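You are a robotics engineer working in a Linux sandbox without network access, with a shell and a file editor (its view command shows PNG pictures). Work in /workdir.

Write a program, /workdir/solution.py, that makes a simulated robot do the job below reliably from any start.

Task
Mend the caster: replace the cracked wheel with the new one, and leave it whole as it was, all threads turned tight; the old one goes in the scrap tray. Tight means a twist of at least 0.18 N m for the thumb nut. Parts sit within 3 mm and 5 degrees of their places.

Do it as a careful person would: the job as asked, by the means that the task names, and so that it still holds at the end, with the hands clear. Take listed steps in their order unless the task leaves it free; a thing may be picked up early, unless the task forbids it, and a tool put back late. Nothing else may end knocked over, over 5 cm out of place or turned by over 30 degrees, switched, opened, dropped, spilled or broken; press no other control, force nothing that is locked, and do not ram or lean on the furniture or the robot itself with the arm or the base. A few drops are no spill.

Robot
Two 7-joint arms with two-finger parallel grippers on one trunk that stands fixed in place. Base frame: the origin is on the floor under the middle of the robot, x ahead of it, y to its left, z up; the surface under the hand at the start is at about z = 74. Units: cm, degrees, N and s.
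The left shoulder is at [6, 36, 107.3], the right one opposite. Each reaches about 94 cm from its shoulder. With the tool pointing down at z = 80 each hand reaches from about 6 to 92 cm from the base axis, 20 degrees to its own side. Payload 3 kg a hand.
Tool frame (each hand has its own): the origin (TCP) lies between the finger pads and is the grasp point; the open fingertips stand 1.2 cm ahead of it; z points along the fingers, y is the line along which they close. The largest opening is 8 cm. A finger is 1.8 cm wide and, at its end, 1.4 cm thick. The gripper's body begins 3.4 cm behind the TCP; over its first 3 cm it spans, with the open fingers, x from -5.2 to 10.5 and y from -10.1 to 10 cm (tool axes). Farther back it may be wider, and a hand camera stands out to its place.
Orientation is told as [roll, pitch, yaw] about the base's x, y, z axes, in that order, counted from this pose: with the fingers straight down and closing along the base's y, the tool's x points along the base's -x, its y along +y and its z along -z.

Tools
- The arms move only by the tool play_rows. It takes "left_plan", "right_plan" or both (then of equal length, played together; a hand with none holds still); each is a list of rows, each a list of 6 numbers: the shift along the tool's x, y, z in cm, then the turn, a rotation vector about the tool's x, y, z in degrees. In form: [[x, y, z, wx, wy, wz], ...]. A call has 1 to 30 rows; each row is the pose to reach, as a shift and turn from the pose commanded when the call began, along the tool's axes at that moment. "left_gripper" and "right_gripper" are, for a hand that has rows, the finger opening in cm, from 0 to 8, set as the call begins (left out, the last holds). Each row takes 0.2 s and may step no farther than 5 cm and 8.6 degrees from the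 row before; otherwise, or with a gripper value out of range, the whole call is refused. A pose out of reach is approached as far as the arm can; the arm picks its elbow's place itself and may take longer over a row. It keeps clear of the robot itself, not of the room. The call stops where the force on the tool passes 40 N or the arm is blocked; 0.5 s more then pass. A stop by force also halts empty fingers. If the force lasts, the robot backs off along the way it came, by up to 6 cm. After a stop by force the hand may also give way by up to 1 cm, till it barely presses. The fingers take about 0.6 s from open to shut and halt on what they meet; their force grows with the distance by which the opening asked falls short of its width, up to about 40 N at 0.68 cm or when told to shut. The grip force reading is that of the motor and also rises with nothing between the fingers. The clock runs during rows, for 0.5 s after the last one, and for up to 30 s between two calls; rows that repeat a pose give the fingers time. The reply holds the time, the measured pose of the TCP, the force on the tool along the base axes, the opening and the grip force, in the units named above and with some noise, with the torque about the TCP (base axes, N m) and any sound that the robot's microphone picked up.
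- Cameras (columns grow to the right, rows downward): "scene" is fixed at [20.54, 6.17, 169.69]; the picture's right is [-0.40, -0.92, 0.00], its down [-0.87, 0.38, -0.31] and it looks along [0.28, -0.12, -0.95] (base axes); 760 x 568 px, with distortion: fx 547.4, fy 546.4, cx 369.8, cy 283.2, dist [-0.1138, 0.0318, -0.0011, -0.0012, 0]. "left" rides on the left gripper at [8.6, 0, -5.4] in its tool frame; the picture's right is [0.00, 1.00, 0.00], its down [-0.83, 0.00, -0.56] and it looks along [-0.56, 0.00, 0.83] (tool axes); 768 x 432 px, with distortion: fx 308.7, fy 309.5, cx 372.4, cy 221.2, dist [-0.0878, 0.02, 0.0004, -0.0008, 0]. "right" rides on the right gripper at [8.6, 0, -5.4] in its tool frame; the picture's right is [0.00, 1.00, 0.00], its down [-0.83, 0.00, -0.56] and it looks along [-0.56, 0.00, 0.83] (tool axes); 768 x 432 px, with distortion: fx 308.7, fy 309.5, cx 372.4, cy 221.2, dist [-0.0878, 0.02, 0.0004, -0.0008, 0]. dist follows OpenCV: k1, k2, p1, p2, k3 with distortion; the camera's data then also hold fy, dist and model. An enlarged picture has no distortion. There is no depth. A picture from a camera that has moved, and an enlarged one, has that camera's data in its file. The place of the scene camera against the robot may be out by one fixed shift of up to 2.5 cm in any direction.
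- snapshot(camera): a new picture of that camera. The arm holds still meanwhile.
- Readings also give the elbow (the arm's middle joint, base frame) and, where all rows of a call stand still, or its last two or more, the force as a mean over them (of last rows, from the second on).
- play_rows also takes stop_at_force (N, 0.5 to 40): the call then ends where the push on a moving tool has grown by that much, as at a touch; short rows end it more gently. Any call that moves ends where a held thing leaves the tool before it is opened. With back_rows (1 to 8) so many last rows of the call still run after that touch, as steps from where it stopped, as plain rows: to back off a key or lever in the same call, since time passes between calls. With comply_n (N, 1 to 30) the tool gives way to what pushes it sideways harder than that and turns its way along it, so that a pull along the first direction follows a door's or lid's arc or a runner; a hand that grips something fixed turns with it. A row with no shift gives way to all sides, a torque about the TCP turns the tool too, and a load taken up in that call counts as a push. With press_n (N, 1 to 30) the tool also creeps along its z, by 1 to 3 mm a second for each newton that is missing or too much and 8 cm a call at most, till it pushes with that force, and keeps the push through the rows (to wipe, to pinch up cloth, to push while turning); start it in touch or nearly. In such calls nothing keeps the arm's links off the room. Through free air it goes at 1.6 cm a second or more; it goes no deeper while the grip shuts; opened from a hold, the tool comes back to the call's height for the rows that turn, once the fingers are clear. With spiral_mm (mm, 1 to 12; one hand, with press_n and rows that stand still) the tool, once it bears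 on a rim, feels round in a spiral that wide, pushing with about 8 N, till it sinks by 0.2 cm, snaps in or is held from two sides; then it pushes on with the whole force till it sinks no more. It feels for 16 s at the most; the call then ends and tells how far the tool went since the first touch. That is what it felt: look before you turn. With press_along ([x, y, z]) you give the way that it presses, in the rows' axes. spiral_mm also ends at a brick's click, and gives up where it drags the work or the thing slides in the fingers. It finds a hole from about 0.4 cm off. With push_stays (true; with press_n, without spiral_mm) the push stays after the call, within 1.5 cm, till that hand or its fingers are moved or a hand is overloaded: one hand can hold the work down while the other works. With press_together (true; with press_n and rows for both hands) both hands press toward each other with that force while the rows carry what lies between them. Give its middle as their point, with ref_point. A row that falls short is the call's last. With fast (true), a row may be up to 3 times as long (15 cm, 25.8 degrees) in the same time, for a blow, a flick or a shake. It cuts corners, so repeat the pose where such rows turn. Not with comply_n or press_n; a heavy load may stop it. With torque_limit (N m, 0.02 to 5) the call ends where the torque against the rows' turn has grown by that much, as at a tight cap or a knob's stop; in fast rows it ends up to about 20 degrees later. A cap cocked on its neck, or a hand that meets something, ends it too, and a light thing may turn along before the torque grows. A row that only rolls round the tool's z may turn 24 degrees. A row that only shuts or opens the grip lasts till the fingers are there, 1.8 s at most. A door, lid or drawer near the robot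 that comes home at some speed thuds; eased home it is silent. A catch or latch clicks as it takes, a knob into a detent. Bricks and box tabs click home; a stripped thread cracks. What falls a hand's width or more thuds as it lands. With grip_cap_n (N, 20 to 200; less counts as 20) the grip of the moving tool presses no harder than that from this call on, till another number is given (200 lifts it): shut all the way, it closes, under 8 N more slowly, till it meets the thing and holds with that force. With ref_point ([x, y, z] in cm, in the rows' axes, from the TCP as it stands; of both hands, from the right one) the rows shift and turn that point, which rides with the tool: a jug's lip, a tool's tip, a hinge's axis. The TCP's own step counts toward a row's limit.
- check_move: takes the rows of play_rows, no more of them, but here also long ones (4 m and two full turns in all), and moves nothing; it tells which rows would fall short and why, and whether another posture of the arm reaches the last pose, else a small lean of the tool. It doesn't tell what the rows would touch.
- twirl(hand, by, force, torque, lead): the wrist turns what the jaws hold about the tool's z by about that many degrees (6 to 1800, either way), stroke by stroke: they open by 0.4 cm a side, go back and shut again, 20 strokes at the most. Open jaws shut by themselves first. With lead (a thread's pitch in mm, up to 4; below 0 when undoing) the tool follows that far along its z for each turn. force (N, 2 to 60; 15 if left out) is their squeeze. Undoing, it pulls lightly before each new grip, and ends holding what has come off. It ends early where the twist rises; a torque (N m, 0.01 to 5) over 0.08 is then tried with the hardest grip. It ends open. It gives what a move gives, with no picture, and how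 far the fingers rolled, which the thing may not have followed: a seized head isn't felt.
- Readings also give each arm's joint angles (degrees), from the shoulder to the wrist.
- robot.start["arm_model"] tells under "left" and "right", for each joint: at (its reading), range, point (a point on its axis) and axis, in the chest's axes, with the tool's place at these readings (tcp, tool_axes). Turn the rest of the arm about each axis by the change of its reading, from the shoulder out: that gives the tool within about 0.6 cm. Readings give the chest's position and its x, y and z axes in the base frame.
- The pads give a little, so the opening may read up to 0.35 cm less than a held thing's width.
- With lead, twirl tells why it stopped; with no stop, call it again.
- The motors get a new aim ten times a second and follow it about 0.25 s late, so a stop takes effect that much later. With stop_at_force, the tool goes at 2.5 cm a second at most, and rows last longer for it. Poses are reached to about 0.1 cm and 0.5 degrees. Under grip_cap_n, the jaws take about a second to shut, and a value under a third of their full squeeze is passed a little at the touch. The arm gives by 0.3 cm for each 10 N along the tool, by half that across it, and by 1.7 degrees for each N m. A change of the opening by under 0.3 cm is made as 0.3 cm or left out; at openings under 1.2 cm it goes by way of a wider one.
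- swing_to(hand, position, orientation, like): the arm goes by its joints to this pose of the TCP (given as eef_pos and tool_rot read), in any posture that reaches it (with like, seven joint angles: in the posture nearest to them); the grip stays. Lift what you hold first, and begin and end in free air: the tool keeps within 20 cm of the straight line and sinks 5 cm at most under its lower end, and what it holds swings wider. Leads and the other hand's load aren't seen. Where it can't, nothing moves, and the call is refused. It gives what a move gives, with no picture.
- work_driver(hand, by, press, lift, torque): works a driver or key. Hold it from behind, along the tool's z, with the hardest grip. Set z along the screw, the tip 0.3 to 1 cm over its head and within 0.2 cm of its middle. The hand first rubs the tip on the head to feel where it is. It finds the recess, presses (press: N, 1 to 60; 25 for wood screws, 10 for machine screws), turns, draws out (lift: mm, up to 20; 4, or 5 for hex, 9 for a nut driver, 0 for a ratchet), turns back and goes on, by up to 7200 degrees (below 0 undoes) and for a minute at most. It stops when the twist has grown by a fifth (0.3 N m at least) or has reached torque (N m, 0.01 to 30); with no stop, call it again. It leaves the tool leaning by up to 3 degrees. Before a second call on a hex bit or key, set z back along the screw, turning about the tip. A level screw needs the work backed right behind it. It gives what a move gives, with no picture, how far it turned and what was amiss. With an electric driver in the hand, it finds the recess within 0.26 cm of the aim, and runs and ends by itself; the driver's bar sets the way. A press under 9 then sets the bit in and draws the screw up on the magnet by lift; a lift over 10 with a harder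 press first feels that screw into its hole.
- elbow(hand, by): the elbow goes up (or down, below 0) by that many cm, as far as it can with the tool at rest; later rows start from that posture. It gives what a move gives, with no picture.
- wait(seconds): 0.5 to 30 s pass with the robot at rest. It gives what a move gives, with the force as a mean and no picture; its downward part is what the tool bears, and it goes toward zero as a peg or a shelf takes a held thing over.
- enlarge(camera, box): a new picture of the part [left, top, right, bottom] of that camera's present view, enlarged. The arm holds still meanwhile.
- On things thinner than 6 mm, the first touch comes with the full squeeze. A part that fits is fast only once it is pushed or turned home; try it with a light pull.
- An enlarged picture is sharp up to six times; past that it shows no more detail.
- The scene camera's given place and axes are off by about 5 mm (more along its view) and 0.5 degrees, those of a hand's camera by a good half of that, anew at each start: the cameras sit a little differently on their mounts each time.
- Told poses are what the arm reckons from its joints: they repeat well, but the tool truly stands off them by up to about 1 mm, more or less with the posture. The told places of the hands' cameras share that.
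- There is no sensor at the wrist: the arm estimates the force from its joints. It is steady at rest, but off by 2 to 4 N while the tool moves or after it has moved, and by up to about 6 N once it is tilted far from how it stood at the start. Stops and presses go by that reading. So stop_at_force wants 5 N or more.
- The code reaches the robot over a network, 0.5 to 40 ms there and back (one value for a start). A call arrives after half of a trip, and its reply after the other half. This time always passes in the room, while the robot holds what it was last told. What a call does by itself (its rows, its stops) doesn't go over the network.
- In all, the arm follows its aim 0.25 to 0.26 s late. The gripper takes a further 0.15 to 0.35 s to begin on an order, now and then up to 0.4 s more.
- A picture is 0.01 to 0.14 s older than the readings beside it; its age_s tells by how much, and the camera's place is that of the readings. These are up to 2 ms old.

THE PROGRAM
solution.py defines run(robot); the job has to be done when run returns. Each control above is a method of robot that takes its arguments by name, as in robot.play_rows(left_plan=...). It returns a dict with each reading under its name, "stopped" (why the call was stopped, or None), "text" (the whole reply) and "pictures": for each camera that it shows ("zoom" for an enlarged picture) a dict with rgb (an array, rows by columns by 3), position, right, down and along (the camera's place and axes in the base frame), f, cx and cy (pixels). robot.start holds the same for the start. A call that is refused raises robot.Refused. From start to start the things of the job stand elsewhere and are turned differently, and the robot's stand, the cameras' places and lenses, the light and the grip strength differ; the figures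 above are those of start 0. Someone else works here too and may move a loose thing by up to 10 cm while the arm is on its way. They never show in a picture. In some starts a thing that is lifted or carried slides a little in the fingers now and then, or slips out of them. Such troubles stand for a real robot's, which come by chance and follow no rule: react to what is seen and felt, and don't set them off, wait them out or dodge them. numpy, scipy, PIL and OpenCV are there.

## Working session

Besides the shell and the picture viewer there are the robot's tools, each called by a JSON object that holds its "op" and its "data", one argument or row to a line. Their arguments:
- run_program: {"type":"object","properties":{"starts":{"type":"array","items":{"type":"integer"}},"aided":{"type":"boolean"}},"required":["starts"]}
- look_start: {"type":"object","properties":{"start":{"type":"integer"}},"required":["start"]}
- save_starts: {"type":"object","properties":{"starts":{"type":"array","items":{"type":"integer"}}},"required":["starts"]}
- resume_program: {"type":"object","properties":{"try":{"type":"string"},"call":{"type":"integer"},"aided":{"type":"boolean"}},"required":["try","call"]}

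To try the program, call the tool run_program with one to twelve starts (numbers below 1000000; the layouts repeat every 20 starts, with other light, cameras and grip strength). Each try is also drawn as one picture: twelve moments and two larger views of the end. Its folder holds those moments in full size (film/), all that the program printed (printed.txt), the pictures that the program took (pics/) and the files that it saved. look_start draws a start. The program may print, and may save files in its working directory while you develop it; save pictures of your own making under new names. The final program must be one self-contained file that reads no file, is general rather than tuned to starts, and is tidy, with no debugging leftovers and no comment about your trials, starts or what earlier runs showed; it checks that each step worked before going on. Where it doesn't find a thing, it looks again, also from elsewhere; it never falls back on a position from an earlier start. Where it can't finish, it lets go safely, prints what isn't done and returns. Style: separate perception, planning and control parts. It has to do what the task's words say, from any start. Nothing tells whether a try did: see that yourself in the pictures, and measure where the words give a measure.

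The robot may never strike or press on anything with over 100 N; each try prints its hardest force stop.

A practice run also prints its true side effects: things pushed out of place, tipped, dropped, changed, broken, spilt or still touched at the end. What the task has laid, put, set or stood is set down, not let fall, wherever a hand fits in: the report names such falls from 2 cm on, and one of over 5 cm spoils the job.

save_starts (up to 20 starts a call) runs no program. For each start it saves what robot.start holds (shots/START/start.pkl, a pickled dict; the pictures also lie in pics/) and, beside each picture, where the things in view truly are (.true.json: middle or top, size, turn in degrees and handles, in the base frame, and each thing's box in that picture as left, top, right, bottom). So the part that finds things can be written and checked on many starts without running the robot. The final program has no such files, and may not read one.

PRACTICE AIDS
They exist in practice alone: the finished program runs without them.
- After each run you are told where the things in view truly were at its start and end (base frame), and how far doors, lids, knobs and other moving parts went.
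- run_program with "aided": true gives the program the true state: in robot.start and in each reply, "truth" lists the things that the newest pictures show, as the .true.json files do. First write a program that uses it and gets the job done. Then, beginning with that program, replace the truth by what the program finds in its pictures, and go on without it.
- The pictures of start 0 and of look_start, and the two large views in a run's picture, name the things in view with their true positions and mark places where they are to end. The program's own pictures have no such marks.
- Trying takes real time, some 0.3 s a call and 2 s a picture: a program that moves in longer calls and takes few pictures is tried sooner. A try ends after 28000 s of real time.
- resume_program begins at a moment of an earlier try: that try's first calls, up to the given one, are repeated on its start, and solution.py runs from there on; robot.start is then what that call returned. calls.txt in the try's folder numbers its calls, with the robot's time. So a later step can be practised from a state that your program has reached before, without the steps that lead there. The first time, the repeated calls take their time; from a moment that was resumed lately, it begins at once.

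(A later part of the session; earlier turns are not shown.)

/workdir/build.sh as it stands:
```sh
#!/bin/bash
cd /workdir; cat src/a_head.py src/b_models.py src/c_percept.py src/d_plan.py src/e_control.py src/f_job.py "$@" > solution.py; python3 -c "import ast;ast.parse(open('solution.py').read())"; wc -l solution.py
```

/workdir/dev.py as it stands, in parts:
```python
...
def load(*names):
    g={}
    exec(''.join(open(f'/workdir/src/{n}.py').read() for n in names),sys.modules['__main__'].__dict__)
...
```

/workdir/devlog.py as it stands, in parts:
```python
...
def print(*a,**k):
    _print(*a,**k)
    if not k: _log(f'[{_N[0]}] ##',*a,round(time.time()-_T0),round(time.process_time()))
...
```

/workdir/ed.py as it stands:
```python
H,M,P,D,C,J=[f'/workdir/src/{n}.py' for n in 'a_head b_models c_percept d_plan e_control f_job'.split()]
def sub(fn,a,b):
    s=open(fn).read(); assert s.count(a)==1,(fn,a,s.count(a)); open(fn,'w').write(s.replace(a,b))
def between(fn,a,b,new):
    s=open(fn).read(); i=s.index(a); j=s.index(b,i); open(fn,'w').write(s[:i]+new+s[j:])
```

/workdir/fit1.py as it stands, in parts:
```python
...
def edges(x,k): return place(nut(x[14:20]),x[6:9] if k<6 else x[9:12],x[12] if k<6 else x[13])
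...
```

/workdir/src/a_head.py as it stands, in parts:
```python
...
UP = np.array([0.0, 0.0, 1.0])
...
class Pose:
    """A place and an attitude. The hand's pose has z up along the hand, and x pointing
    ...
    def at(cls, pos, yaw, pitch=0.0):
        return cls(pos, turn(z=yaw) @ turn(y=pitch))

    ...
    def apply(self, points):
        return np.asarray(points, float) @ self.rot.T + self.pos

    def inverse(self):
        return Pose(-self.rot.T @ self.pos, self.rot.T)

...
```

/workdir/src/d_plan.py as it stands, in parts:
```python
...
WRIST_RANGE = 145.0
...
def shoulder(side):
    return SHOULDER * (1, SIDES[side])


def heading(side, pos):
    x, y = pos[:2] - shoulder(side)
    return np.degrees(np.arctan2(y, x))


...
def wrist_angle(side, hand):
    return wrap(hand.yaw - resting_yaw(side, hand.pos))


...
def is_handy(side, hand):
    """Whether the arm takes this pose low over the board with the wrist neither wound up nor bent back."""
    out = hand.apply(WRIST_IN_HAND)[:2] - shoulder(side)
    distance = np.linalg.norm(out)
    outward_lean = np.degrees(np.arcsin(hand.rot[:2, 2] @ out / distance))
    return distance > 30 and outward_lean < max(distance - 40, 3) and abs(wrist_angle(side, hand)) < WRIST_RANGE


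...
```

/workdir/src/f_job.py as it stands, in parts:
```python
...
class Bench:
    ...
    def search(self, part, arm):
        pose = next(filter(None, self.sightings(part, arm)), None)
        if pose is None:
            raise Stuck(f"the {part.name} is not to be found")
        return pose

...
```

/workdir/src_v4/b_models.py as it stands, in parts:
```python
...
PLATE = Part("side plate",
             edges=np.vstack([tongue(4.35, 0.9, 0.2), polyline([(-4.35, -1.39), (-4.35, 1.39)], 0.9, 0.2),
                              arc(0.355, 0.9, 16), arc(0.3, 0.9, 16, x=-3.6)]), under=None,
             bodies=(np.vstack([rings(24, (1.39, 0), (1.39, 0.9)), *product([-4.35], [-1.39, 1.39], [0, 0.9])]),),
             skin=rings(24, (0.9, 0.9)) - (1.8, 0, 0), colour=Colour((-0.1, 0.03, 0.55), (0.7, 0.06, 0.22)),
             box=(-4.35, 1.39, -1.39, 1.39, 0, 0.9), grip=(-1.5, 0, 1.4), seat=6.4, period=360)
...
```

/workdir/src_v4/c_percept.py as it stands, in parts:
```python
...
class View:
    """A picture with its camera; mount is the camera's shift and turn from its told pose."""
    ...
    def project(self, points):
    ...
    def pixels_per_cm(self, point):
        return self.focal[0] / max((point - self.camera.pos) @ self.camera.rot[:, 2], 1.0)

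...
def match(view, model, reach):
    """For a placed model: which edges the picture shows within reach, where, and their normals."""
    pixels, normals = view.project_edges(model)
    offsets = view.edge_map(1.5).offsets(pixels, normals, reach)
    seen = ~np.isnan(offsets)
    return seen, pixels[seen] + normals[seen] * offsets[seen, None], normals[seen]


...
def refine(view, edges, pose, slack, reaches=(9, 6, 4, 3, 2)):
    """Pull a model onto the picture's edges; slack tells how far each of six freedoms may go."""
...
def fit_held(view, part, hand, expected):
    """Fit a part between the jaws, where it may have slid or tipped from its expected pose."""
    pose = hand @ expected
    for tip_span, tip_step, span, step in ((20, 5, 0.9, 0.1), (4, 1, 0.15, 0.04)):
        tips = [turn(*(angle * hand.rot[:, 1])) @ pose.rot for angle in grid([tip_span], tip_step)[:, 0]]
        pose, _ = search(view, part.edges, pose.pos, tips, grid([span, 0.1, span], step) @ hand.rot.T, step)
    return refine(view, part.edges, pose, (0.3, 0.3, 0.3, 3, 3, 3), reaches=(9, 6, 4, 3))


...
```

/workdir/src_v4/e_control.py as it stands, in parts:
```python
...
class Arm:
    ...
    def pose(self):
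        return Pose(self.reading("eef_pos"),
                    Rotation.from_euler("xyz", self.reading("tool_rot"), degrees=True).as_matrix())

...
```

```bash
cd /workdir; cat > ih.py <<'EOF'
import re,sys,glob
for d in sys.argv[1:]:
    try: L=open(d+'/log.txt').read().split('\n')
    except: continue
    seq=[];name=None
    for l in L:
        if '> pick' in l:
            if seq and any('gap' in s for s in seq): print(d[5:],name,' | '.join(seq))
            seq=[]; name=l.split('> pick ')[1].split(' P(')[0]
        m=re.search(r'fit_held V\d+ .*?\) P\(\[(.*?)\] y(\S+) t(\S+)\) -> .* s(\S+)\)',l)
        if m and not seq: seq.append('exp '+' '.join(m.group(1).split()))
        m=re.search(r'in hand P\(\[(.*?)\] y(\S+) t(\S+)\)',l)
        if m: seq.append(' '.join(m.group(1).split())+' t'+m.group(3))
        m=re.search(r'gap_to_seat  -> (\S+)',l)
        if m: seq.append('gap '+m.group(1))
        if 'feel_round' in l: seq.append('SPIRAL gap')
    if seq and any('gap' in s for s in seq): print(d[5:],name,' | '.join(seq))
EOF
python3 ih.py runs/04[12]_* | sort -k2,3 -s | cut -c1-230; for r in 021 025 026 038 039 041 042; do echo $r $(cat runs/${r}_*/log.txt | grep -c feel_round) $(cat runs/${r}_*/log.txt | grep -c '> fit_on'); done; python3 ih.py runs/02[156]_* runs/03[89]_* | cut -c1-230
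```

```text
041_start142 new wheel exp -0.1 0.02 -1.47 | -0.09 -0.02 -1.47 t0.2 | -0.09 -0. -1.47 t0.2 | -0.09 0. -1.48 t0.1 | gap -0.01
041_start146 new wheel exp -0. 0.02 -1.36 | 0.02 -0. -1.34 t0.7 | 0.04 -0. -1.36 t0.9 | 0.04 0.02 -1.35 t0.9 | gap -0.03
041_start147 new wheel exp -0.03 0.02 -1.47 | -0.06 -0.05 -1.45 t0.3 | -0.08 -0.06 -1.48 t0.3 | -0.07 -0.03 -1.51 t0.3 | gap -0.00
041_start148 new wheel exp -0.04 -0.02 -1.36 | 0.07 0.01 -1.32 t0.3 | 0.06 -0.04 -1.3 t0.4 | 0.07 -0.01 -1.29 t0.3 | gap 0.02
042_start150 new wheel exp -0.22 0.04 -1.54 | -0.09 0.05 -1.54 t0.2 | -0.04 0.01 -1.54 t0.2 | -0.02 0.02 -1.53 t0.1 | gap 0.00
042_start152 new wheel exp 0.03 -0.06 -1.34 | 0.01 0.01 -1.39 t0.1 | 0.02 0.03 -1.43 t0.1 | 0.02 0. -1.37 t0.2 | gap -0.00
042_start155 new wheel exp -0.09 0.01 -1.41 | -0.1 -0.01 -1.39 t0.3 | -0.03 0.03 -1.37 t0.2 | -0.04 0.03 -1.35 t0.2 | gap 1.94 | SPIRAL gap | -0.05 0.05 -1.34 t0.2 | gap -0.01
042_start157 new wheel exp -0.04 0.1 -1.33 | -0.1 0. -1.36 t0.4 | -0.08 -0.01 -1.39 t0.4 | -0.13 -0.01 -1.39 t0.3 | gap 1.94 | SPIRAL gap | -0.13 0. -1.39 t0.4 | gap -0.00
041_start142 side plate exp -1.53 0.03 -1.39 | -1.47 0. -1.4 t0.4 | -1.45 0. -1.45 t0.5 | -1.47 0. -1.41 t0.6 | gap -0.03
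041_start146 side plate exp -1.49 -0.02 -1.34 | -1.6 -0.03 -1.35 t0.5 | -1.58 0. -1.36 t0.7 | -1.63 -0.03 -1.34 t0.4 | gap -0.05
041_start147 side plate exp -1.52 0.04 -1.34 | -1.48 0.06 -1.47 t0.1 | -1.45 -0.03 -1.5 t0.5 | -1.48 -0.03 -1.49 t0.8 | gap -0.06
041_start148 side plate exp -1.49 0.07 -1.41 | -1.3 0. -1.61 t1.2 | -1.26 -0.02 -1.64 t1.4 | -1.25 -0.01 -1.65 t1.6 | gap 1.62 | SPIRAL gap | -1.28 -0.01 -1.62 t1.7 | gap -0.16
042_start150 side plate exp -1.46 -0.03 -1.39 | -1.39 0.03 -1.47 t0.3 | -1.25 0.01 -1.57 t0.7 | -1.17 0.05 -1.65 t2.0 | gap 0.22 | SPIRAL gap | -1.25 0.01 -1.57 t1.2 | gap -0.14
042_start152 side plate exp -1.43 -0.01 -1.47 | -1.37 -0.05 -1.53 t0.5 | -1.21 -0.01 -1.66 t0.8 | -1.21 -0.01 -1.65 t1.0 | gap 1.62 | SPIRAL gap | -1.26 -0. -1.63 t1.1 | gap -0.15
042_start155 side plate exp -1.44 0.02 -1.41 | -1.39 0.03 -1.52 t1.2 | -1.24 0.04 -1.59 t1.0 | -1.22 0.03 -1.55 t1.0 | gap 1.64 | SPIRAL gap | -1.31 0.06 -1.58 t1.9 | gap 0.95
042_start155 side plate exp -1.43 -0.03 -1.39 | -1.38 0.06 -1.44 t1.0 | -1.25 0.06 -1.54 t1.1 | -1.25 0.06 -1.54 t1.0 | gap 1.60 | SPIRAL gap | -1.35 0.04 -1.52 t1.8 | gap -0.16
042_start157 side plate exp -1.44 -0.03 -1.4 | -1.4 -0.03 -1.51 t0.3 | -1.2 -0. -1.57 t0.5 | -1.23 -0.03 -1.55 t0.6 | gap 1.65 | SPIRAL gap | -1.31 -0. -1.48 t0.3 | gap -0.07
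041_start142 thumb nut exp 0.01 0.01 -1.41 | 0. -0.01 -1.33 t0.4 | -0.01 0.02 -1.36 t0.3 | 0.02 -0.01 -1.34 t0.8 | gap 0.01
041_start146 thumb nut exp -0. -0.01 -1.44 | -0.06 -0.04 -1.39 t0.5 | -0.01 0.02 -1.36 t0.6 | -0.04 -0.05 -1.35 t0.7 | gap 0.04
041_start147 thumb nut exp 0.05 -0.08 -1.35 | 0.04 -0.01 -1.27 t0.4 | 0.05 -0.04 -1.27 t0.3 | 0.07 -0.02 -1.31 t0.7 | gap -0.02
041_start148 thumb nut exp 0.02 0.1 -1.42 | -0.02 -0.01 -1.31 t0.5 | -0.02 0.02 -1.3 t0.7 | -0.03 0.01 -1.36 t0.7 | gap 0.02
042_start152 thumb nut exp -0.05 0.07 -1.44 | -0.07 -0.05 -1.32 t0.5 | -0.06 0.03 -1.37 t0.4 | -0.09 0.02 -1.34 t0.5 | gap 0.33 | SPIRAL gap | -0.07 -0.02 -1.31 t0.3 | gap -0.00
042_start155 thumb nut exp 0.04 -0.02 -1.42 | 0.04 0.1 -1.32 t0.1 | 0.06 0.03 -1.35 t0.2 | 0.05 0.03 -1.32 t0.2 | gap -0.00
042_start157 thumb nut exp -0.05 -0.02 -1.43 | -0.02 0.05 -1.36 t0.5 | -0.05 -0. -1.38 t0.4 | -0.05 0. -1.4 t0.6 | gap 0.00
021 11 36
025 4 12
026 8 18
038 5 15
039 1 7
041 1 13
042 8 20
021_start43 side plate exp -1.43 0.11 -1.37 | -1.41 0.01 -1.41 t0.4 | -1.3 0.03 -1.41 t0.6 | -1.32 0.06 -1.46 t0.7 | SPIRAL gap | -1.35 0.06 -1.43 t0.8
021_start45 thumb nut exp -0.04 -0.05 -1.45 | -0.07 0.03 -1.32 t0.4 | -0.11 -0.01 -1.34 t0.5 | -0.08 -0.02 -1.33 t0.3 | SPIRAL gap | -0.09 -0.04 -1.29 t0.9
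021_start47 new wheel exp -0.09 -0.03 -1.57 | -0.08 -0.03 -1.62 t0.4 | -0.14 0.04 -1.62 t0.3 | -0.11 -0.03 -1.6 t0.4 | SPIRAL gap | -0.12 -0.03 -1.62 t0.5
021_start47 side plate exp -1.5 -0.01 -1.4 | -1.41 -0.04 -1.44 t0.6 | -1.42 0.03 -1.48 t0.7 | -1.41 -0.03 -1.42 t0.5 | SPIRAL gap | -1.43 -0.03 -1.43 t1.0
021_start49 thumb nut exp 0.17 0.03 -1.55 | 0.18 0.05 -1.5 t0.8 | 0.14 -0.02 -1.51 t0.5 | 0.16 0.08 -1.51 t0.4 | SPIRAL gap | 0.2 0.03 -1.47 t1.2
021_start52 side plate exp -1.54 0.03 -1.4 | -1.42 -0. -1.53 t1.0 | -1.37 0.01 -1.55 t1.0 | -1.33 -0.06 -1.63 t1.0 | SPIRAL gap | -1.42 -0.07 -1.58 t1.3
021_start52 thumb nut exp 0.01 0.04 -1.45 | 0.04 -0.06 -1.4 t0.2 | 0.09 0.02 -1.39 t0.3 | 0.05 -0.05 -1.38 t0.5 | SPIRAL gap | 0.06 -0.04 -1.38 t0.2
021_start55 side plate exp -1.48 -0. -1.34 | -1.39 0.05 -1.51 t1.0 | -1.4 0.04 -1.5 t1.3 | -1.27 0.03 -1.56 t0.9 | SPIRAL gap | -1.21 0.06 -1.58 t1.5
021_start56 new wheel exp -0.03 0.01 -1.37 | 0.02 0.06 -1.38 t0.2 | -0.04 0.04 -1.35 t0.2 | 0.01 -0.01 -1.37 t0.2 | SPIRAL gap | 0. -0. -1.36 t0.3
021_start57 new wheel exp -0.09 0.11 -1.38 | -0.04 0.06 -1.38 t0.1 | -0.12 0.07 -1.36 t0.1 | -0.05 0.05 -1.38 t0.1 | SPIRAL gap | -0.06 0.03 -1.37 t0.1
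021_start59 side plate exp -1.51 -0.01 -1.45 | -1.49 -0.01 -1.4 t0.2 | -1.54 -0.02 -1.35 t0.5 | -1.46 -0.05 -1.42 t0.6 | SPIRAL gap | -1.43 -0.02 -1.42 t0.6
025_start62 new wheel exp -0.12 -0.02 -1.41 | -0.07 0.02 -1.43 t0.1 | -0.13 -0.06 -1.45 t0.1 | -0.05 -0.03 -1.43 t0.2 | SPIRAL gap | -0.06 -0.02 -1.4 t0.2
025_start63 new wheel exp 0.09 -0.16 -1.3 | 0.14 0. -1.26 t0.7 | 0.05 -0.01 -1.3 t0.8 | 0.15 0. -1.26 t0.7 | SPIRAL gap | 0.1 0.02 -1.27 t4.3
025_start63 side plate exp -1.56 -0.02 -1.43 | -1.51 -0.02 -1.49 t0.3 | -1.48 -0.02 -1.51 t0.3 | -1.45 -0.03 -1.53 t0.9 | SPIRAL gap | -1.47 -0.04 -1.54 t1.5
025_start64 new wheel exp -0.15 -0.02 -1.33 | -0.15 -0.01 -1.31 t0.1 | -0.09 0.01 -1.36 t0.1 | -0.15 0. -1.59 t0.1 | SPIRAL gap | -0.16 -0.01 -1.61 t0.1
026_start82 side plate exp -1.47 -0.02 -1.36 | -1.42 0.05 -1.48 t1.0 | -1.35 -0.05 -1.78 t2.2 | -1.35 0.03 -1.75 t2.5 | SPIRAL gap | -1.35 0.03 -1.78 t1.7
026_start86 new wheel exp -0.02 -0.02 -1.42 | 0.05 0.02 -1.38 t0.1 | -0.03 0.01 -1.38 t0.2 | -0.03 -0.04 -1.38 t0.1 | SPIRAL gap | -0.03 -0.02 -1.39 t0.2
026_start86 side plate exp -1.45 0. -1.4 | -1.26 -0.02 -1.59 t0.9 | -1.37 0.02 -1.44 t0.5 | -1.45 -0.06 -1.51 t0.2 | SPIRAL gap | -1.4 -0.02 -1.49 t0.9
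026_start86 thumb nut exp 0.01 0.03 -1.47 | 0.01 0.01 -1.44 t0.3 | -0.01 0.01 -1.41 t0.4 | -0.09 -0.01 -1.43 t0.2 | SPIRAL gap | -0.01 -0.02 -1.39 t1.0
026_start92 side plate exp -1.47 -0.07 -1.39 | -1.39 0.02 -1.39 t0.7 | -1.42 0.07 -1.42 t1.0 | -1.39 -0.02 -1.44 t0.7 | SPIRAL gap | -1.35 -0. -1.46 t0.6
026_start94 new wheel exp -0.16 -0.12 -1.36 | -0.18 0.03 -1.38 t0.4 | -0.16 -0.01 -1.36 t0.4 | -0.15 0.07 -1.36 t0.5 | SPIRAL gap | -0.15 0.05 -1.37 t0.5
026_start94 thumb nut exp 0.06 0.03 -1.48 | 0.03 0.06 -1.39 t0.5 | -0.01 -0.04 -1.41 t0.6 | 0.05 0.03 -1.41 t0.5 | SPIRAL gap | 0.03 0.05 -1.4 t1.0
026_start95 new wheel exp -0.03 0.03 -1.21 | -0.07 -0.05 -1.17 t0.1 | -0.03 -0.02 -1.15 t0.3 | -0.11 -0.06 -1.17 t0.2 | SPIRAL gap | -0.11 -0.06 -1.16 t0.1
038_start122 side plate exp -1.38 0.08 -1.44 | -1.17 0.07 -1.56 t0.5 | -1.2 0.01 -1.49 t0.7 | -1.15 0.09 -1.59 t0.7 | SPIRAL gap | -1.1 0.1 -1.63 t1.2
038_start134 new wheel exp 0.11 0.1 -1.39 | 0.07 0.01 -1.37 t0.3 | 0.02 0.05 -1.38 t0.4 | 0.12 0.04 -1.36 t0.3 | SPIRAL gap | 0.1 0.04 -1.39 t0.4
038_start134 side plate exp -1.53 0.02 -1.37 | -1.44 0.02 -1.42 t0.7 | -1.46 0.03 -1.43 t0.7 | -1.29 0.04 -1.46 t1.0 | SPIRAL gap | -1.25 0.04 -1.48 t1.5
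038_start134 thumb nut exp -0.04 -0.02 -1.4 | -0.04 0.06 -1.31 t0.4 | -0.13 0.03 -1.36 t0.3 | -0.02 0.05 -1.34 t0.4 | SPIRAL gap | -0.04 0.05 -1.29 t0.8
038_start138 new wheel exp -0.07 0.02 -1.48 | -0.04 0.02 -1.45 t0.1 | -0.05 0.06 -1.44 t0.2 | -0.01 -0.03 -1.43 t0.2 | SPIRAL gap | -0.02 -0.01 -1.44 t0.2
039_start101 thumb nut exp 0. 0. -1.45 | 0.01 -0.01 -1.38 t0.5 | -0.03 -0.07 -1.42 t0.4 | -0.05 -0.02 -1.43 t0.3 | SPIRAL gap | -0.07 0. -1.41 t0.5
```

```bash
cd /workdir; cat devlib.py; cat vv.py; cat t15.py | head -40
```

```text
np.set_printoptions(suppress=True,linewidth=220,precision=2)
def short(t): return ' | '.join(l for l in t.split('\n') if not l.startswith(('left_','chest','right_elbow','right joints','right_joint','time_s')))
def truth(b,*names):
    r=b.arm.robot.snapshot(camera='right')
    return [(t['name'],t['centre'],t['yaw'],t['tilt']) for n in names for t in r['truth'] if t['name']==n and 'centre' in t]
def resumed(robot):
    if 'right' not in robot.start.get('pictures',{}): robot.start['pictures']={c:robot.snapshot(camera=c)['pictures'][c] for c in ('left','right')}
import sys,pickle,cv2,numpy as np
def views(d):
    out=[]
    with open(d+'/views.pkl','rb') as f:
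        while True:
            try: out.append(pickle.load(f))
            except EOFError: return out
def pic(q):
    p=dict(q); p['rgb']=cv2.imdecode(np.frombuffer(q['jpg'],np.uint8),1)[:,:,::-1].copy(); return p
if __name__=='__main__':
    from dev import sheet
    V=views(sys.argv[1]); ims=[]
    for n in sys.argv[2:]:
        im=np.clip(255*(pic(V[int(n)])['rgb'][:,:,::-1]/255.)**0.7,0,255).astype(np.uint8).copy(); cv2.putText(im,'V'+n,(4,22),0,0.8,(0,255,255),2); ims.append(im)
    sheet(ims,min(3,len(ims)),440)
import sys,re,glob; from dev import *; from vv import views as VV, pic
load('a_head','b_models','c_percept','d_plan')
flipped=placed(NUT.under_edges,Pose(NUT.height*UP,turn(x=180)))
for d in sys.argv[1:]:
    V=VV(d); out=[]
    for l in open(d+'/log.txt'):
        m=re.search(r'looks_like V(\d+) thumb nut Fit\(P\(\[(.*?)\] y(\S+) t0.0\) s([\d.]+)\)',l)
        if not m or float(m[4])<0.48: continue
        pos=np.array(m[2].split(),float)
        if pos[2]>77: continue
        q=V[int(m[1])]; v=View(pic(q),q['mount'])
        f=fit_level(v,flipped,Pose([*pos[:2],75.03]),1.5,0.6,15)
        out.append(f'V{m[1]} up {m[4]} z{pos[2]:.2f} / down {f.support:.2f} z{f.pose.pos[2]:.2f}')
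    print(d[-12:],' | '.join(out),flush=True)
```

```bash
cd /workdir; cat dev.py; cat > t16.py <<'EOF'
import sys,re,glob; from dev import *; from vv import views as VV, pic
load('a_head','b_models','c_percept','d_plan')
def P(s):
    m=re.match(r'\[(.*?)\] y(\S+) t(\S+)',s); return np.array(m[1].split(),float),float(m[2]),float(m[3])
def cases(d,name):
    V=VV(d)
    for l in open(d+'/log.txt'):
        m=re.search(r'fit_held V(\d+) '+name+r' P\((.*?)\) P\((.*?)\) -> Fit\(P\((.*?)\) s',l)
        if m:
            q=V[int(m[1])]; v=View(pic(q),q['mount']); yield int(m[1]),v,P(m[2]),P(m[3]),P(m[4])
if __name__=='__main__':
    ims=[]
    for d,ns in (('runs/042_start155',(45,46)),('runs/042_start157',(83,84))):
        for n,v,h,e,f in cases(d,'side plate'):
            if n not in ns: continue
            fit=refine(v,PLATE.edges,Pose.at(f[0],f[1]),(0.3,0.3,0.3,3,3,3),reaches=(9,6,4,3))
            im=np.clip(255*(v.rgb[:,:,::-1]/255.)**0.7,0,255).astype(np.uint8).copy()
            for p in v.project(fit.pose.apply(PLATE.edges[:,:3])): cv2.circle(im,tuple(np.rint(p).astype(int)),1,(0,0,255),-1)
            ims.append(im); print(im.shape,v.pixels_per_cm(f[0]))
    cv2.imwrite('tmp/a.png',np.vstack([np.hstack(ims[:2]),np.hstack(ims[2:])]))
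EOF
python3 t16.py
```

```text
import pickle,time,json,sys
def load(*names):
    g={}
    exec(''.join(open(f'/workdir/src/{n}.py').read() for n in names),sys.modules['__main__'].__dict__)
import numpy as np, cv2
np.set_printoptions(suppress=True,linewidth=220,precision=2)
def draw(v,E,reach=2,label=''):
    M=sys.modules['__main__']
    im=np.clip(255*(v.rgb[:,:,::-1]/255.)**0.7,0,255).astype(np.uint8).copy()
    if E is not None:
        ok=M.match(v,E,reach)[0]
        for i,q in enumerate(v.project(E[:,:3])):
            if np.all(np.abs(q)<5000): cv2.circle(im,(int(q[0]*16),int(q[1]*16)),28,(0,255,0) if ok[i] else (0,0,255),-1,cv2.LINE_AA,4)
    cv2.putText(im,label,(4,18),0,0.6,(0,255,255),2)
    return im
def sheet(ims,cols,W=512,fn='/workdir/tmp/a.png'):
    ims=[cv2.resize(i,(W,int(i.shape[0]*W/i.shape[1])),interpolation=cv2.INTER_AREA) for i in ims]
    h=max(i.shape[0] for i in ims)
    ims=[np.pad(i,((0,h-i.shape[0]),(0,0),(0,0))) for i in ims]
    while len(ims)%cols: ims.append(ims[0]*0)
    cv2.imwrite(fn,np.vstack([np.hstack(ims[i:i+cols]) for i in range(0,len(ims),cols)]))
def T(tr,n):
    r=[t for t in tr if t['name']==n and 'centre' in t]
    return r[0] if r else None
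def start_truth(s):
    return sum([json.load(open(f'/workdir/shots/{s%20}/pics/000_{c}.true.json'))['things'] for c in ('scene','left','right')],[])
(435, 768, 3) 87.97038523406108
(435, 768, 3) 86.15519448882688
(435, 768, 3) 88.63668070442566
(435, 768, 3) 87.45773010253188
```

View /workdir/tmp/a.png

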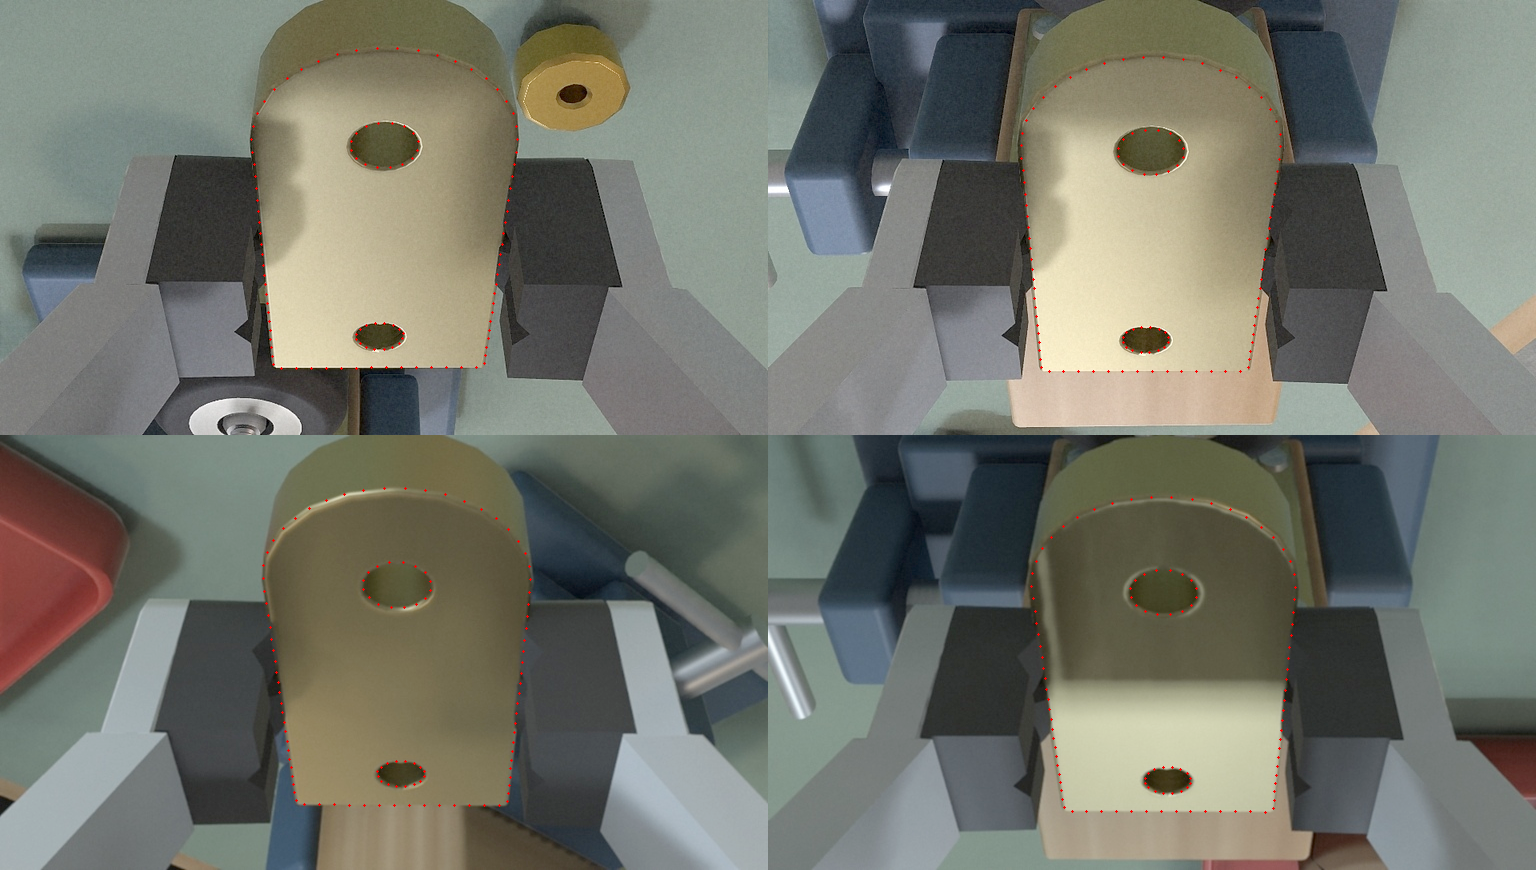

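```bash
cd /workdir; cat > t17.py <<'EOF'
import sys,re,glob,os; from dev import *
load('a_head','b_models','c_percept','d_plan')
rows=[]
for d in sorted(glob.glob('runs/0[2-4]*')):
    if not os.path.exists(d+'/joints.txt'): continue
    Jn={}
    for l in open(d+'/joints.txt'):
        a=re.findall(r'\[(.*?)\]',l); Jn[int(l.split()[0])]=[np.array(x.split(','),float) for x in a[:5]]
    for l in open(d+'/log.txt'):
        m=re.search(r'\[(\d+)\]\s+sink_to right P\(\[(.*?)\] y(\S+) t(\S+)\)',l)
        if not m or float(m[4])<10: continue
        n=int(m[1]); pos=np.array(m[2].split(),float); yaw=float(m[3]); t=float(m[4])
        if n not in Jn: continue
        _,el,j,_,_=Jn[n]
        out=(pos[:2]-shoulder('right')); dist=np.linalg.norm(out); out/=dist
        z=Pose.at(pos,yaw,t).rot[:2,2]
        ow=np.degrees(np.arcsin(z@out)); sd=np.degrees(np.arcsin(z@[-out[1],out[0]]))
        rows.append((t,f"{d[5:]} {n} d{dist:.0f} head{heading('right',pos):.0f} tilt{t:.0f} (if +pitch) outward{ow:.0f} leftward{sd:.0f} elbow {el} min {min(Jn[k][1][1] for k in range(n-4,n+3) if k in Jn)} j {j}"))
for t,r in sorted(rows): print(r)
EOF
python3 t17.py
```

```text
035_start64 23 d50 head14 tilt12 (if +pitch) outward0 leftward-12 elbow [ 25.6  -27.69 132.1 ] min -30.6 j [ 28.3  26.3 -13.5 133.3  42.2  27.2  52.5]
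037_start104 378 d45 head23 tilt12 (if +pitch) outward11 leftward-5 elbow [ 24.09 -25.89 132.5 ] min -31.68 j [ 35.   25.1 -14.9 148.8 -23.8  -4.7  46.1]
037_start104 386 d57 head9 tilt12 (if +pitch) outward4 leftward11 elbow [ 30.8  -35.8  128.62] min -35.9 j [ -3.1  34.9  11.  122.3  15.8  20.6 -88.5]
041_start146 302 d69 head16 tilt12 (if +pitch) outward9 leftward8 elbow [ 35.19 -33.91 121.7 ] min -34.5 j [ -0.6  49.7  16.8  97.   -7.8  27.  -43.1]
041_start146 309 d69 head12 tilt12 (if +pitch) outward-6 leftward10 elbow [ 36.7  -39.61 117.79] min -40.02 j [ -14.9   58.6   32.    83.2  -22.    52.7 -112.5]
042_start157 150 d45 head43 tilt12 (if +pitch) outward7 leftward9 elbow [ 26.2  -28.7  131.92] min -32.6 j [ 10.9  27.4  24.  147.4 -17.    1.7 -45.9]
042_start157 274 d46 head38 tilt12 (if +pitch) outward11 leftward4 elbow [ 16.5  -16.91 131.61] min -25.8 j [ 69.1  27.9 -21.4 139.4  79.6  11.9 -86.3]
034_start100 197 d48 head13 tilt16 (if +pitch) outward5 leftward16 elbow [ 27.99 -37.09 131.4 ] min -37.09 j [ -11.    28.5   22.5  139.3   28.4   11.2 -103.4]
025_start64 189 d47 head11 tilt25 (if +pitch) outward9 leftward23 elbow [ 27.28 -38.32 132.02] min -38.32 j [ -15.5   27.3   25.   139.4   56.4   15.  -128.3]
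042_start152 227 d65 head27 tilt25 (if +pitch) outward1 leftward25 elbow [ 35.59 -35.69 121.2 ] min -36.5 j [ -8.5  52.4  34.2 101.   -3.6  36.4 -95.8]
042_start150 188 d60 head12 tilt25 (if +pitch) outward15 leftward20 elbow [ 32.09 -42.41 125.8 ] min -43.18 j [-23.1  42.5  31.8 122.9   8.5   8.5 -73.9]
025_start64 183 d50 head13 tilt25 (if +pitch) outward18 leftward17 elbow [ 29.21 -38.01 130.21] min -38.01 j [ -16.    32.7   32.8  134.    77.1    0.6 -123.2]
034_start101 136 d45 head35 tilt25 (if +pitch) outward19 leftward16 elbow [ 24.41 -25.69 132.2 ] min -29.51 j [  23.5   25.9   14.8  137.3  105.5    9.3 -143.4]
034_start101 143 d37 head22 tilt25 (if +pitch) outward21 leftward13 elbow [ 19.83 -24.41 134.51] min -32.72 j [  49.6   19.5  -21.5  151.3  125.7   21.3 -149. ]
034_start107 141 d37 head46 tilt25 (if +pitch) outward25 leftward-1 elbow [ -8.49 -11.6  123.5 ] min -20.9 j [-44.5 -52.2 119.1 155.6 135.3  36.3 -86.9]
034_start107 148 d29 head24 tilt25 (if +pitch) outward25 leftward4 elbow [  4.01 -14.1  131.39] min -25.2 j [ -65.1  -34.3  115.2  167.3  142.8   34.  -116.2]
035_start64 59 d59 head13 tilt25 (if +pitch) outward1 leftward-25 elbow [ 31.21 -31.18 127.5 ] min -33.39 j [ 11.8  37.2  -3.5 112.3  42.5  41.9  48.8]
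036_start64 52 d58 head13 tilt25 (if +pitch) outward-8 leftward24 elbow [ 32.68 -38.01 126.  ] min -38.01 j [ -10.    41.    19.1  110.2   14.7   42.9 -128.2]
036_start64 60 d59 head13 tilt25 (if +pitch) outward-9 leftward23 elbow [ 33.   -37.8  125.62] min -37.82 j [  -9.3   41.9   18.5  107.9   13.    44.9 -129.4]
036_start64 73 d59 head12 tilt25 (if +pitch) outward23 leftward10 elbow [ 29.9  -36.7  129.49] min -36.7 j [ -9.5  33.4  23.6 129.   29.1  -2.7 -56.7]
037_start100 215 d56 head24 tilt25 (if +pitch) outward10 leftward-22 elbow [ 27.4 -19.2 125.4] min -21.71 j [ 46.9  43.3 -30.1 108.5  51.2  59.4  24.8]
037_start100 311 d48 head34 tilt25 (if +pitch) outward22 leftward-11 elbow [ 19.68 -16.72 129.81] min -29.3 j [ 60.6  32.3 -17.4 147.3  20.6 -19.2  19.3]
037_start104 305 d57 head14 tilt25 (if +pitch) outward9 leftward-23 elbow [ 31.1  -29.29 127.09] min -30.4 j [ 18.   38.2  -9.5 111.1  38.7  49.1  34.7]
037_start104 418 d57 head14 tilt25 (if +pitch) outward-2 leftward25 elbow [ 31.7  -39.99 127.  ] min -39.99 j [ -16.9   39.4   26.2  118.2   15.3   31.9 -116.3]
037_start104 425 d56 head8 tilt25 (if +pitch) outward8 leftward24 elbow [ 30.3  -41.68 128.37] min -41.68 j [ -21.7   36.3   26.3  125.6   30.5   18.9 -108.8]
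037_start107 139 d37 head45 tilt25 (if +pitch) outward19 leftward16 elbow [ 30.19 -36.59 129.21] min -41.49 j [ 163.7  -37.3 -130.6  164.5   13.   -24.3  -73.9]
037_start107 146 d39 head10 tilt25 (if +pitch) outward23 leftward10 elbow [ 27.9  -47.02 128.8 ] min -47.02 j [ 139.7  -37.4 -135.2  162.5   17.7  -32.5  -57.2]
038_start126 119 d72 head12 tilt25 (if +pitch) outward21 leftward14 elbow [ 35.58 -34.89 121.2 ] min -35.8 j [ -2.2  50.7  15.9  98.3  16.   13.1 -55.1]
038_start126 207 d79 head8 tilt25 (if +pitch) outward4 leftward25 elbow [ 38.62 -36.01 109.89] min -36.5 j [ -3.2  71.1  12.5  52.4  16.1  56.9 -96.7]
039_start101 187 d46 head33 tilt25 (if +pitch) outward22 leftward12 elbow [ 31.51 -36.91 127.59] min -36.91 j [-16.4  41.1  50.1 148.5  38.7 -23.3 -80.2]
039_start101 194 d40 head33 tilt25 (if +pitch) outward23 leftward10 elbow [ 31.19 -39.11 127.9 ] min -41.08 j [-21.5  40.5  50.1 160.3  25.8 -32.6 -65.9]
039_start126 249 d72 head17 tilt25 (if +pitch) outward-11 leftward22 elbow [ 38.2  -33.9  112.58] min -34.98 j [  -2.3   67.2   24.3   61.6   -1.4   67.4 -121.7]
039_start126 255 d68 head12 tilt25 (if +pitch) outward21 leftward12 elbow [ 33.4  -34.52 124.99] min -34.59 j [ -1.5  43.   15.3 108.6  23.6   9.5 -57.4]
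040_start126 144 d64 head15 tilt25 (if +pitch) outward-24 leftward7 elbow [ 36.6  -33.78 118.52] min -34.21 j [  -0.9   56.1   19.    78.3  -10.1   72.2 -160.3]
040_start126 43 d72 head12 tilt25 (if +pitch) outward20 leftward14 elbow [ 35.5 -34.7 121.2] min -35.9 j [ -1.8  50.7  15.5  98.2  17.8  13.6 -57.6]
040_start126 86 d79 head8 tilt25 (if +pitch) outward14 leftward20 elbow [ 37.98 -35.5  114.  ] min -35.79 j [ -1.9  63.7  10.7  68.4  20.3  38.1 -76.9]
042_start150 181 d57 head16 tilt25 (if +pitch) outward5 leftward24 elbow [ 31.92 -43.59 125.6 ] min -43.6 j [-26.9  43.6  37.  121.9   0.7  22.  -93. ]
042_start152 166 d59 head32 tilt25 (if +pitch) outward18 leftward17 elbow [ 33.02 -34.5  125.62] min -36.39 j [ -6.3  43.1  32.5 126.5  -6.8   2.2 -52.3]
042_start152 220 d59 head31 tilt25 (if +pitch) outward18 leftward17 elbow [ 32.31 -32.89 126.4 ] min -33.9 j [ -2.5  41.2  31.1 126.5  10.4   2.4 -66. ]
042_start157 281 d52 head33 tilt25 (if +pitch) outward-5 leftward25 elbow [ 23.88 -19.5  129.08] min -25.09 j [  49.4   34.3  -20.6  122.1   54.5   46.4 -148.6]
037_start107 215 d40 head10 tilt45 (if +pitch) outward-17 leftward40 elbow [ 22.69 -25.69 133.4 ] min -31.6 j [ 38.7  22.7 -17.1 146.5 -88.   37.  -16.6]
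037_start100 223 d52 head10 tilt45 (if +pitch) outward-43 leftward11 elbow [ 29.11 -35.9  130.37] min -35.99 j [  -5.    30.8   14.6  131.7 -149.5   30.3  -22.5]
037_start100 319 d57 head12 tilt45 (if +pitch) outward12 leftward43 elbow [ 26.1  -13.59 120.  ] min -15.2 j [ 58.1  55.4 -39.8 103.3  -7.   55.  -53.7]
037_start104 482 d49 head20 tilt45 (if +pitch) outward-45 leftward-1 elbow [ 29.5  -50.01 125.1 ] min -50.1 j [ -44.5   47.1   51.6  138.2 -163.5   33.2  -55.4]
037_start104 489 d43 head16 tilt45 (if +pitch) outward-39 leftward18 elbow [ 27.7  -47.39 128.9 ] min -47.39 j [ -43.5   38.8   53.9  151.2 -142.5   55.4  -37.5]
037_start107 207 d39 head53 tilt45 (if +pitch) outward-22 leftward37 elbow [ 14.2 -18.8 133.8] min -28.32 j [  64.8   21.1   -0.7  149.  -101.2   41.7  -13.4]
038_start126 215 d63 head15 tilt45 (if +pitch) outward-43 leftward12 elbow [ 26.72 -12.82 117.19] min -15.09 j [  59.5   62.   -47.6  123.3  -16.8  -32.7 -114.9]
040_start126 151 d64 head15 tilt45 (if +pitch) outward-43 leftward12 elbow [ 26.81 -12.51 116.31] min -34.32 j [  60.1   64.2  -49.8  121.4  -21.4  -32.5 -109.1]
040_start126 94 d63 head15 tilt45 (if +pitch) outward-43 leftward12 elbow [ 26.81 -12.9  117.29] min -15.89 j [  59.3   61.9  -47.6  123.3  -17.1  -32.8 -115. ]
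042_start157 348 d47 head35 tilt45 (if +pitch) outward-45 leftward2 elbow [ 31.91 -49.5  121.91] min -49.59 j [ -41.3   54.9   57.9  144.7 -159.9   42.4  -65.5]
042_start157 357 d45 head8 tilt45 (if +pitch) outward-44 leftward6 elbow [ 22.8 -47.6 132.8] min -47.6 j [ -53.5   28.3   53.6  148.5 -155.3   35.7  -38.4]
042_start157 363 d71 head49 tilt45 (if +pitch) outward4 leftward45 elbow [ 26.68 -11.31 112.49] min -25.6 j [ 43.7  67.6  25.9  64.2 -68.2  82.3 -46.4]
036_start64 81 d58 head6 tilt62 (if +pitch) outward-4 leftward62 elbow [ 31.21 -24.21 124.4 ] min -26.0 j [ 27.1  43.8  -6.5 106.  -62.5  68.6 -32.7]
```

```bash
cd /workdir; cp -r src src_v5; cat > e15.py <<'EOF'
from ed import *
sub(P,'''    return refine(view, part.edges, pose, (0.3, 0.3, 0.3, 3, 3, 3), reaches=(9, 6, 4, 3))
''','''    fit = refine(view, part.edges, pose, (0.3, 0.3, 0.3, 3, 3, 3), reaches=(9, 6, 4, 3))
    if part is PLATE:  # its rounded rim can make it look small, and so farther off than where it was gripped
        sight = fit.pose.apply(part.height * UP) - view.camera.pos
        excess = (fit.pose.pos - hand.apply(expected.pos)) @ hand.rot[:, 0] / (sight @ hand.rot[:, 0])
        fit.pose.pos -= np.clip(excess, 0, 0.035) * sight
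    return fit
''')
sub(D,'''    return distance > 30 and outward_lean < max(distance - 40, 3) and abs(wrist_angle(side, hand)) < WRIST_RANGE
''','''    return 4 * (30 - distance) < outward_lean < max(distance - 40, 3) and abs(wrist_angle(side, hand)) < WRIST_RANGE
''')
sub(D,'''    """Whether the arm takes this pose low over the board with the wrist neither wound up nor bent back."""''',
'''    """Whether the arm takes this pose low over the board with its elbow in and its wrist off the stops."""''')
EOF
python3 e15.py; cat > t18.py <<'EOF'
from t16 import *
import t16
for d in sorted(glob.glob('runs/04[12]_*')):
    out=[]; exp=None; last=-5
    for n,v,h,e,f in cases(d,'side plate'):
        if h[2]>3: continue
        hand=Pose.at(h[0],h[1])
        if n!=last+1: exp=Pose.at(e[0],e[1]); out.append('\n    exp %s:'%e[0])
        last=n
        fit=fit_held(v,PLATE,hand,exp); exp=hand.inverse()@fit.pose
        out.append('%s'%exp.pos)
    print(d,' '.join(out))
EOF
sed -i 's/^from t16 import \*/import sys,re,glob; from dev import *; from vv import views as VV, pic\nload("a_head","b_models","c_percept","d_plan")\nexec(open("t16.py").read().split("load(")[1].split("\\n",1)[1].split("if __name__")[0])/; /^import t16/d' t18.py; python3 t18.py
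```

```text
runs/041_start142 
    exp [-1.51  0.08 -1.44]: [-1.51 -0.02 -1.41] 
    exp [-1.53  0.03 -1.39]: [-1.53 -0.   -1.36] [-1.53 -0.   -1.38] [-1.53  0.   -1.35]
runs/041_start146 
    exp [-1.47  0.01 -1.37]: [-1.47  0.02 -1.34] 
    exp [-1.49 -0.02 -1.34]: [-1.59 -0.03 -1.36] [-1.59 -0.01 -1.35] [-1.66 -0.04 -1.35]
runs/041_start147 
    exp [-1.53 -0.02 -1.34]: [-1.53 -0.03 -1.38] 
    exp [-1.52  0.04 -1.34]: [-1.52  0.06 -1.43] [-1.52 -0.02 -1.45] [-1.52 -0.03 -1.45]
runs/041_start148 
    exp [-1.43  0.09 -1.42]: [-1.43 -0.05 -1.37] 
    exp [-1.49  0.07 -1.41]: [-1.49 -0.01 -1.44] [-1.49 -0.01 -1.46] [-1.49 -0.03 -1.45] [-1.49 -0.01 -1.46]
runs/042_start150 
    exp [-1.5  -0.   -1.39]: [-1.5   0.03 -1.35] 
    exp [-1.46 -0.03 -1.47]: [-1.46  0.09 -1.47] 
    exp [-1.46 -0.03 -1.39]: [-1.46  0.03 -1.4 ] [-1.46  0.02 -1.38] [-1.46  0.05 -1.37] [-1.46  0.01 -1.42]
runs/042_start152 
    exp [-1.53  0.06 -1.39]: [-1.53  0.01 -1.35] 
    exp [-1.52 -0.03 -1.4 ]: [-1.52 -0.02 -1.43] 
    exp [-1.43 -0.01 -1.47]: [-1.43 -0.05 -1.49] [-1.43 -0.02 -1.48] [-1.43 -0.02 -1.46] [-1.43  0.   -1.53]
runs/042_start155 
    exp [-1.44 -0.03 -1.45]: [-1.44  0.05 -1.4 ] 
    exp [-1.44  0.02 -1.41]: [-1.44  0.02 -1.43] [-1.44  0.06 -1.42] [-1.44  0.05 -1.37] [-1.44  0.07 -1.48] 
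    exp [-1.43 -0.03 -1.39]: [-1.43  0.06 -1.4 ] [-1.43  0.04 -1.38] [-1.43  0.04 -1.39] [-1.43  0.02 -1.45]
runs/042_start157 
    exp [-1.51 -0.02 -1.43]: [-1.51 -0.02 -1.39] 
    exp [-1.51 -0.05 -1.45]: [-1.51 -0.01 -1.47] 
    exp [-1.44 -0.03 -1.4 ]: [-1.44 -0.03 -1.48] [-1.44  0.01 -1.37] [-1.44 -0.03 -1.37] [-1.44 -0.01 -1.38]
```

```bash
cd /workdir; ./build.sh; awk 'length>120{print FILENAME":"FNR": "length}' src/*.py; python3 -m pyflakes solution.py 2>&1 | head; python3 - <<'EOF'
import ast,re,collections
s=open('solution.py').read(); t=ast.parse(s)
defs=[]
for n in ast.walk(t):
    if isinstance(n,(ast.FunctionDef,ast.ClassDef)): defs.append(n.name)
for n in t.body:
    if isinstance(n,ast.Assign):
        for x in ast.walk(n.targets[0]):
            if isinstance(x,ast.Name): defs.append(x.id)
    if isinstance(n,(ast.Import,ast.ImportFrom)):
        defs+= [a.asname or a.name for a in n.names]
for d in defs:
    if len(re.findall(r'\b'+d+r'\b',s))<2: print('unused',d)
for n in ast.walk(t):
    if isinstance(n,ast.FunctionDef):
        used={x.id for x in ast.walk(n) if isinstance(x,ast.Name)}
        for a in n.args.args:
            if a.arg not in used and a.arg!='self': print('unused arg',n.name,a.arg)
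print([n.name for n in ast.walk(t) if isinstance(n,(ast.FunctionDef,ast.ClassDef)) and not ast.get_docstring(n) and n.end_lineno-n.lineno>6])
EOF
grep -n -B3 -A1 '^# =====' solution.py | head -80
```

```text
1573 solution.py
python3.13: No module named pyflakes
unused __matmul__
unused arg is_aside part
unused arg is_on_stud pose
['Board', 'find_board', 'run', '__init__', '__init__', 'project', 'plan', '__init__', 'survey', 'pick', 'steps', 'attempt']
23-    """The job cannot go on."""
24-
25-
26:# ======================================================================================
27-# Geometry
28:# ======================================================================================
29-
--
99-        return np.degrees(np.arccos(np.clip(self.rot[2, 2], -1, 1)))
100-
101-
102:# ======================================================================================
103-# Models: edges are rows of a point and its tangent
104:# ======================================================================================
105-
--
266-              (-5.5, 5.5, -5.5, 5.5, 9, 25))
267-
268-
269:# ======================================================================================
270-# Perception
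271:# ======================================================================================
272-
--
696-    return fit.support > 0.6 and board.likeness(colour, part.colour) > 0.01
697-
698-
699:# ======================================================================================
700-# Planning: obstacles are pairs of a pose and a box
701:# ======================================================================================
702-
--
916-                yield hand
917-
918-
919:# ======================================================================================
920-# Control
921:# ======================================================================================
922-
--
1066-        return View(self.robot.enlarge(camera=self.side, box=box)["pictures"]["zoom"], self.mount)
1067-
1068-
1069:# ======================================================================================
1070-# The job
1071:# ======================================================================================
1072-
```

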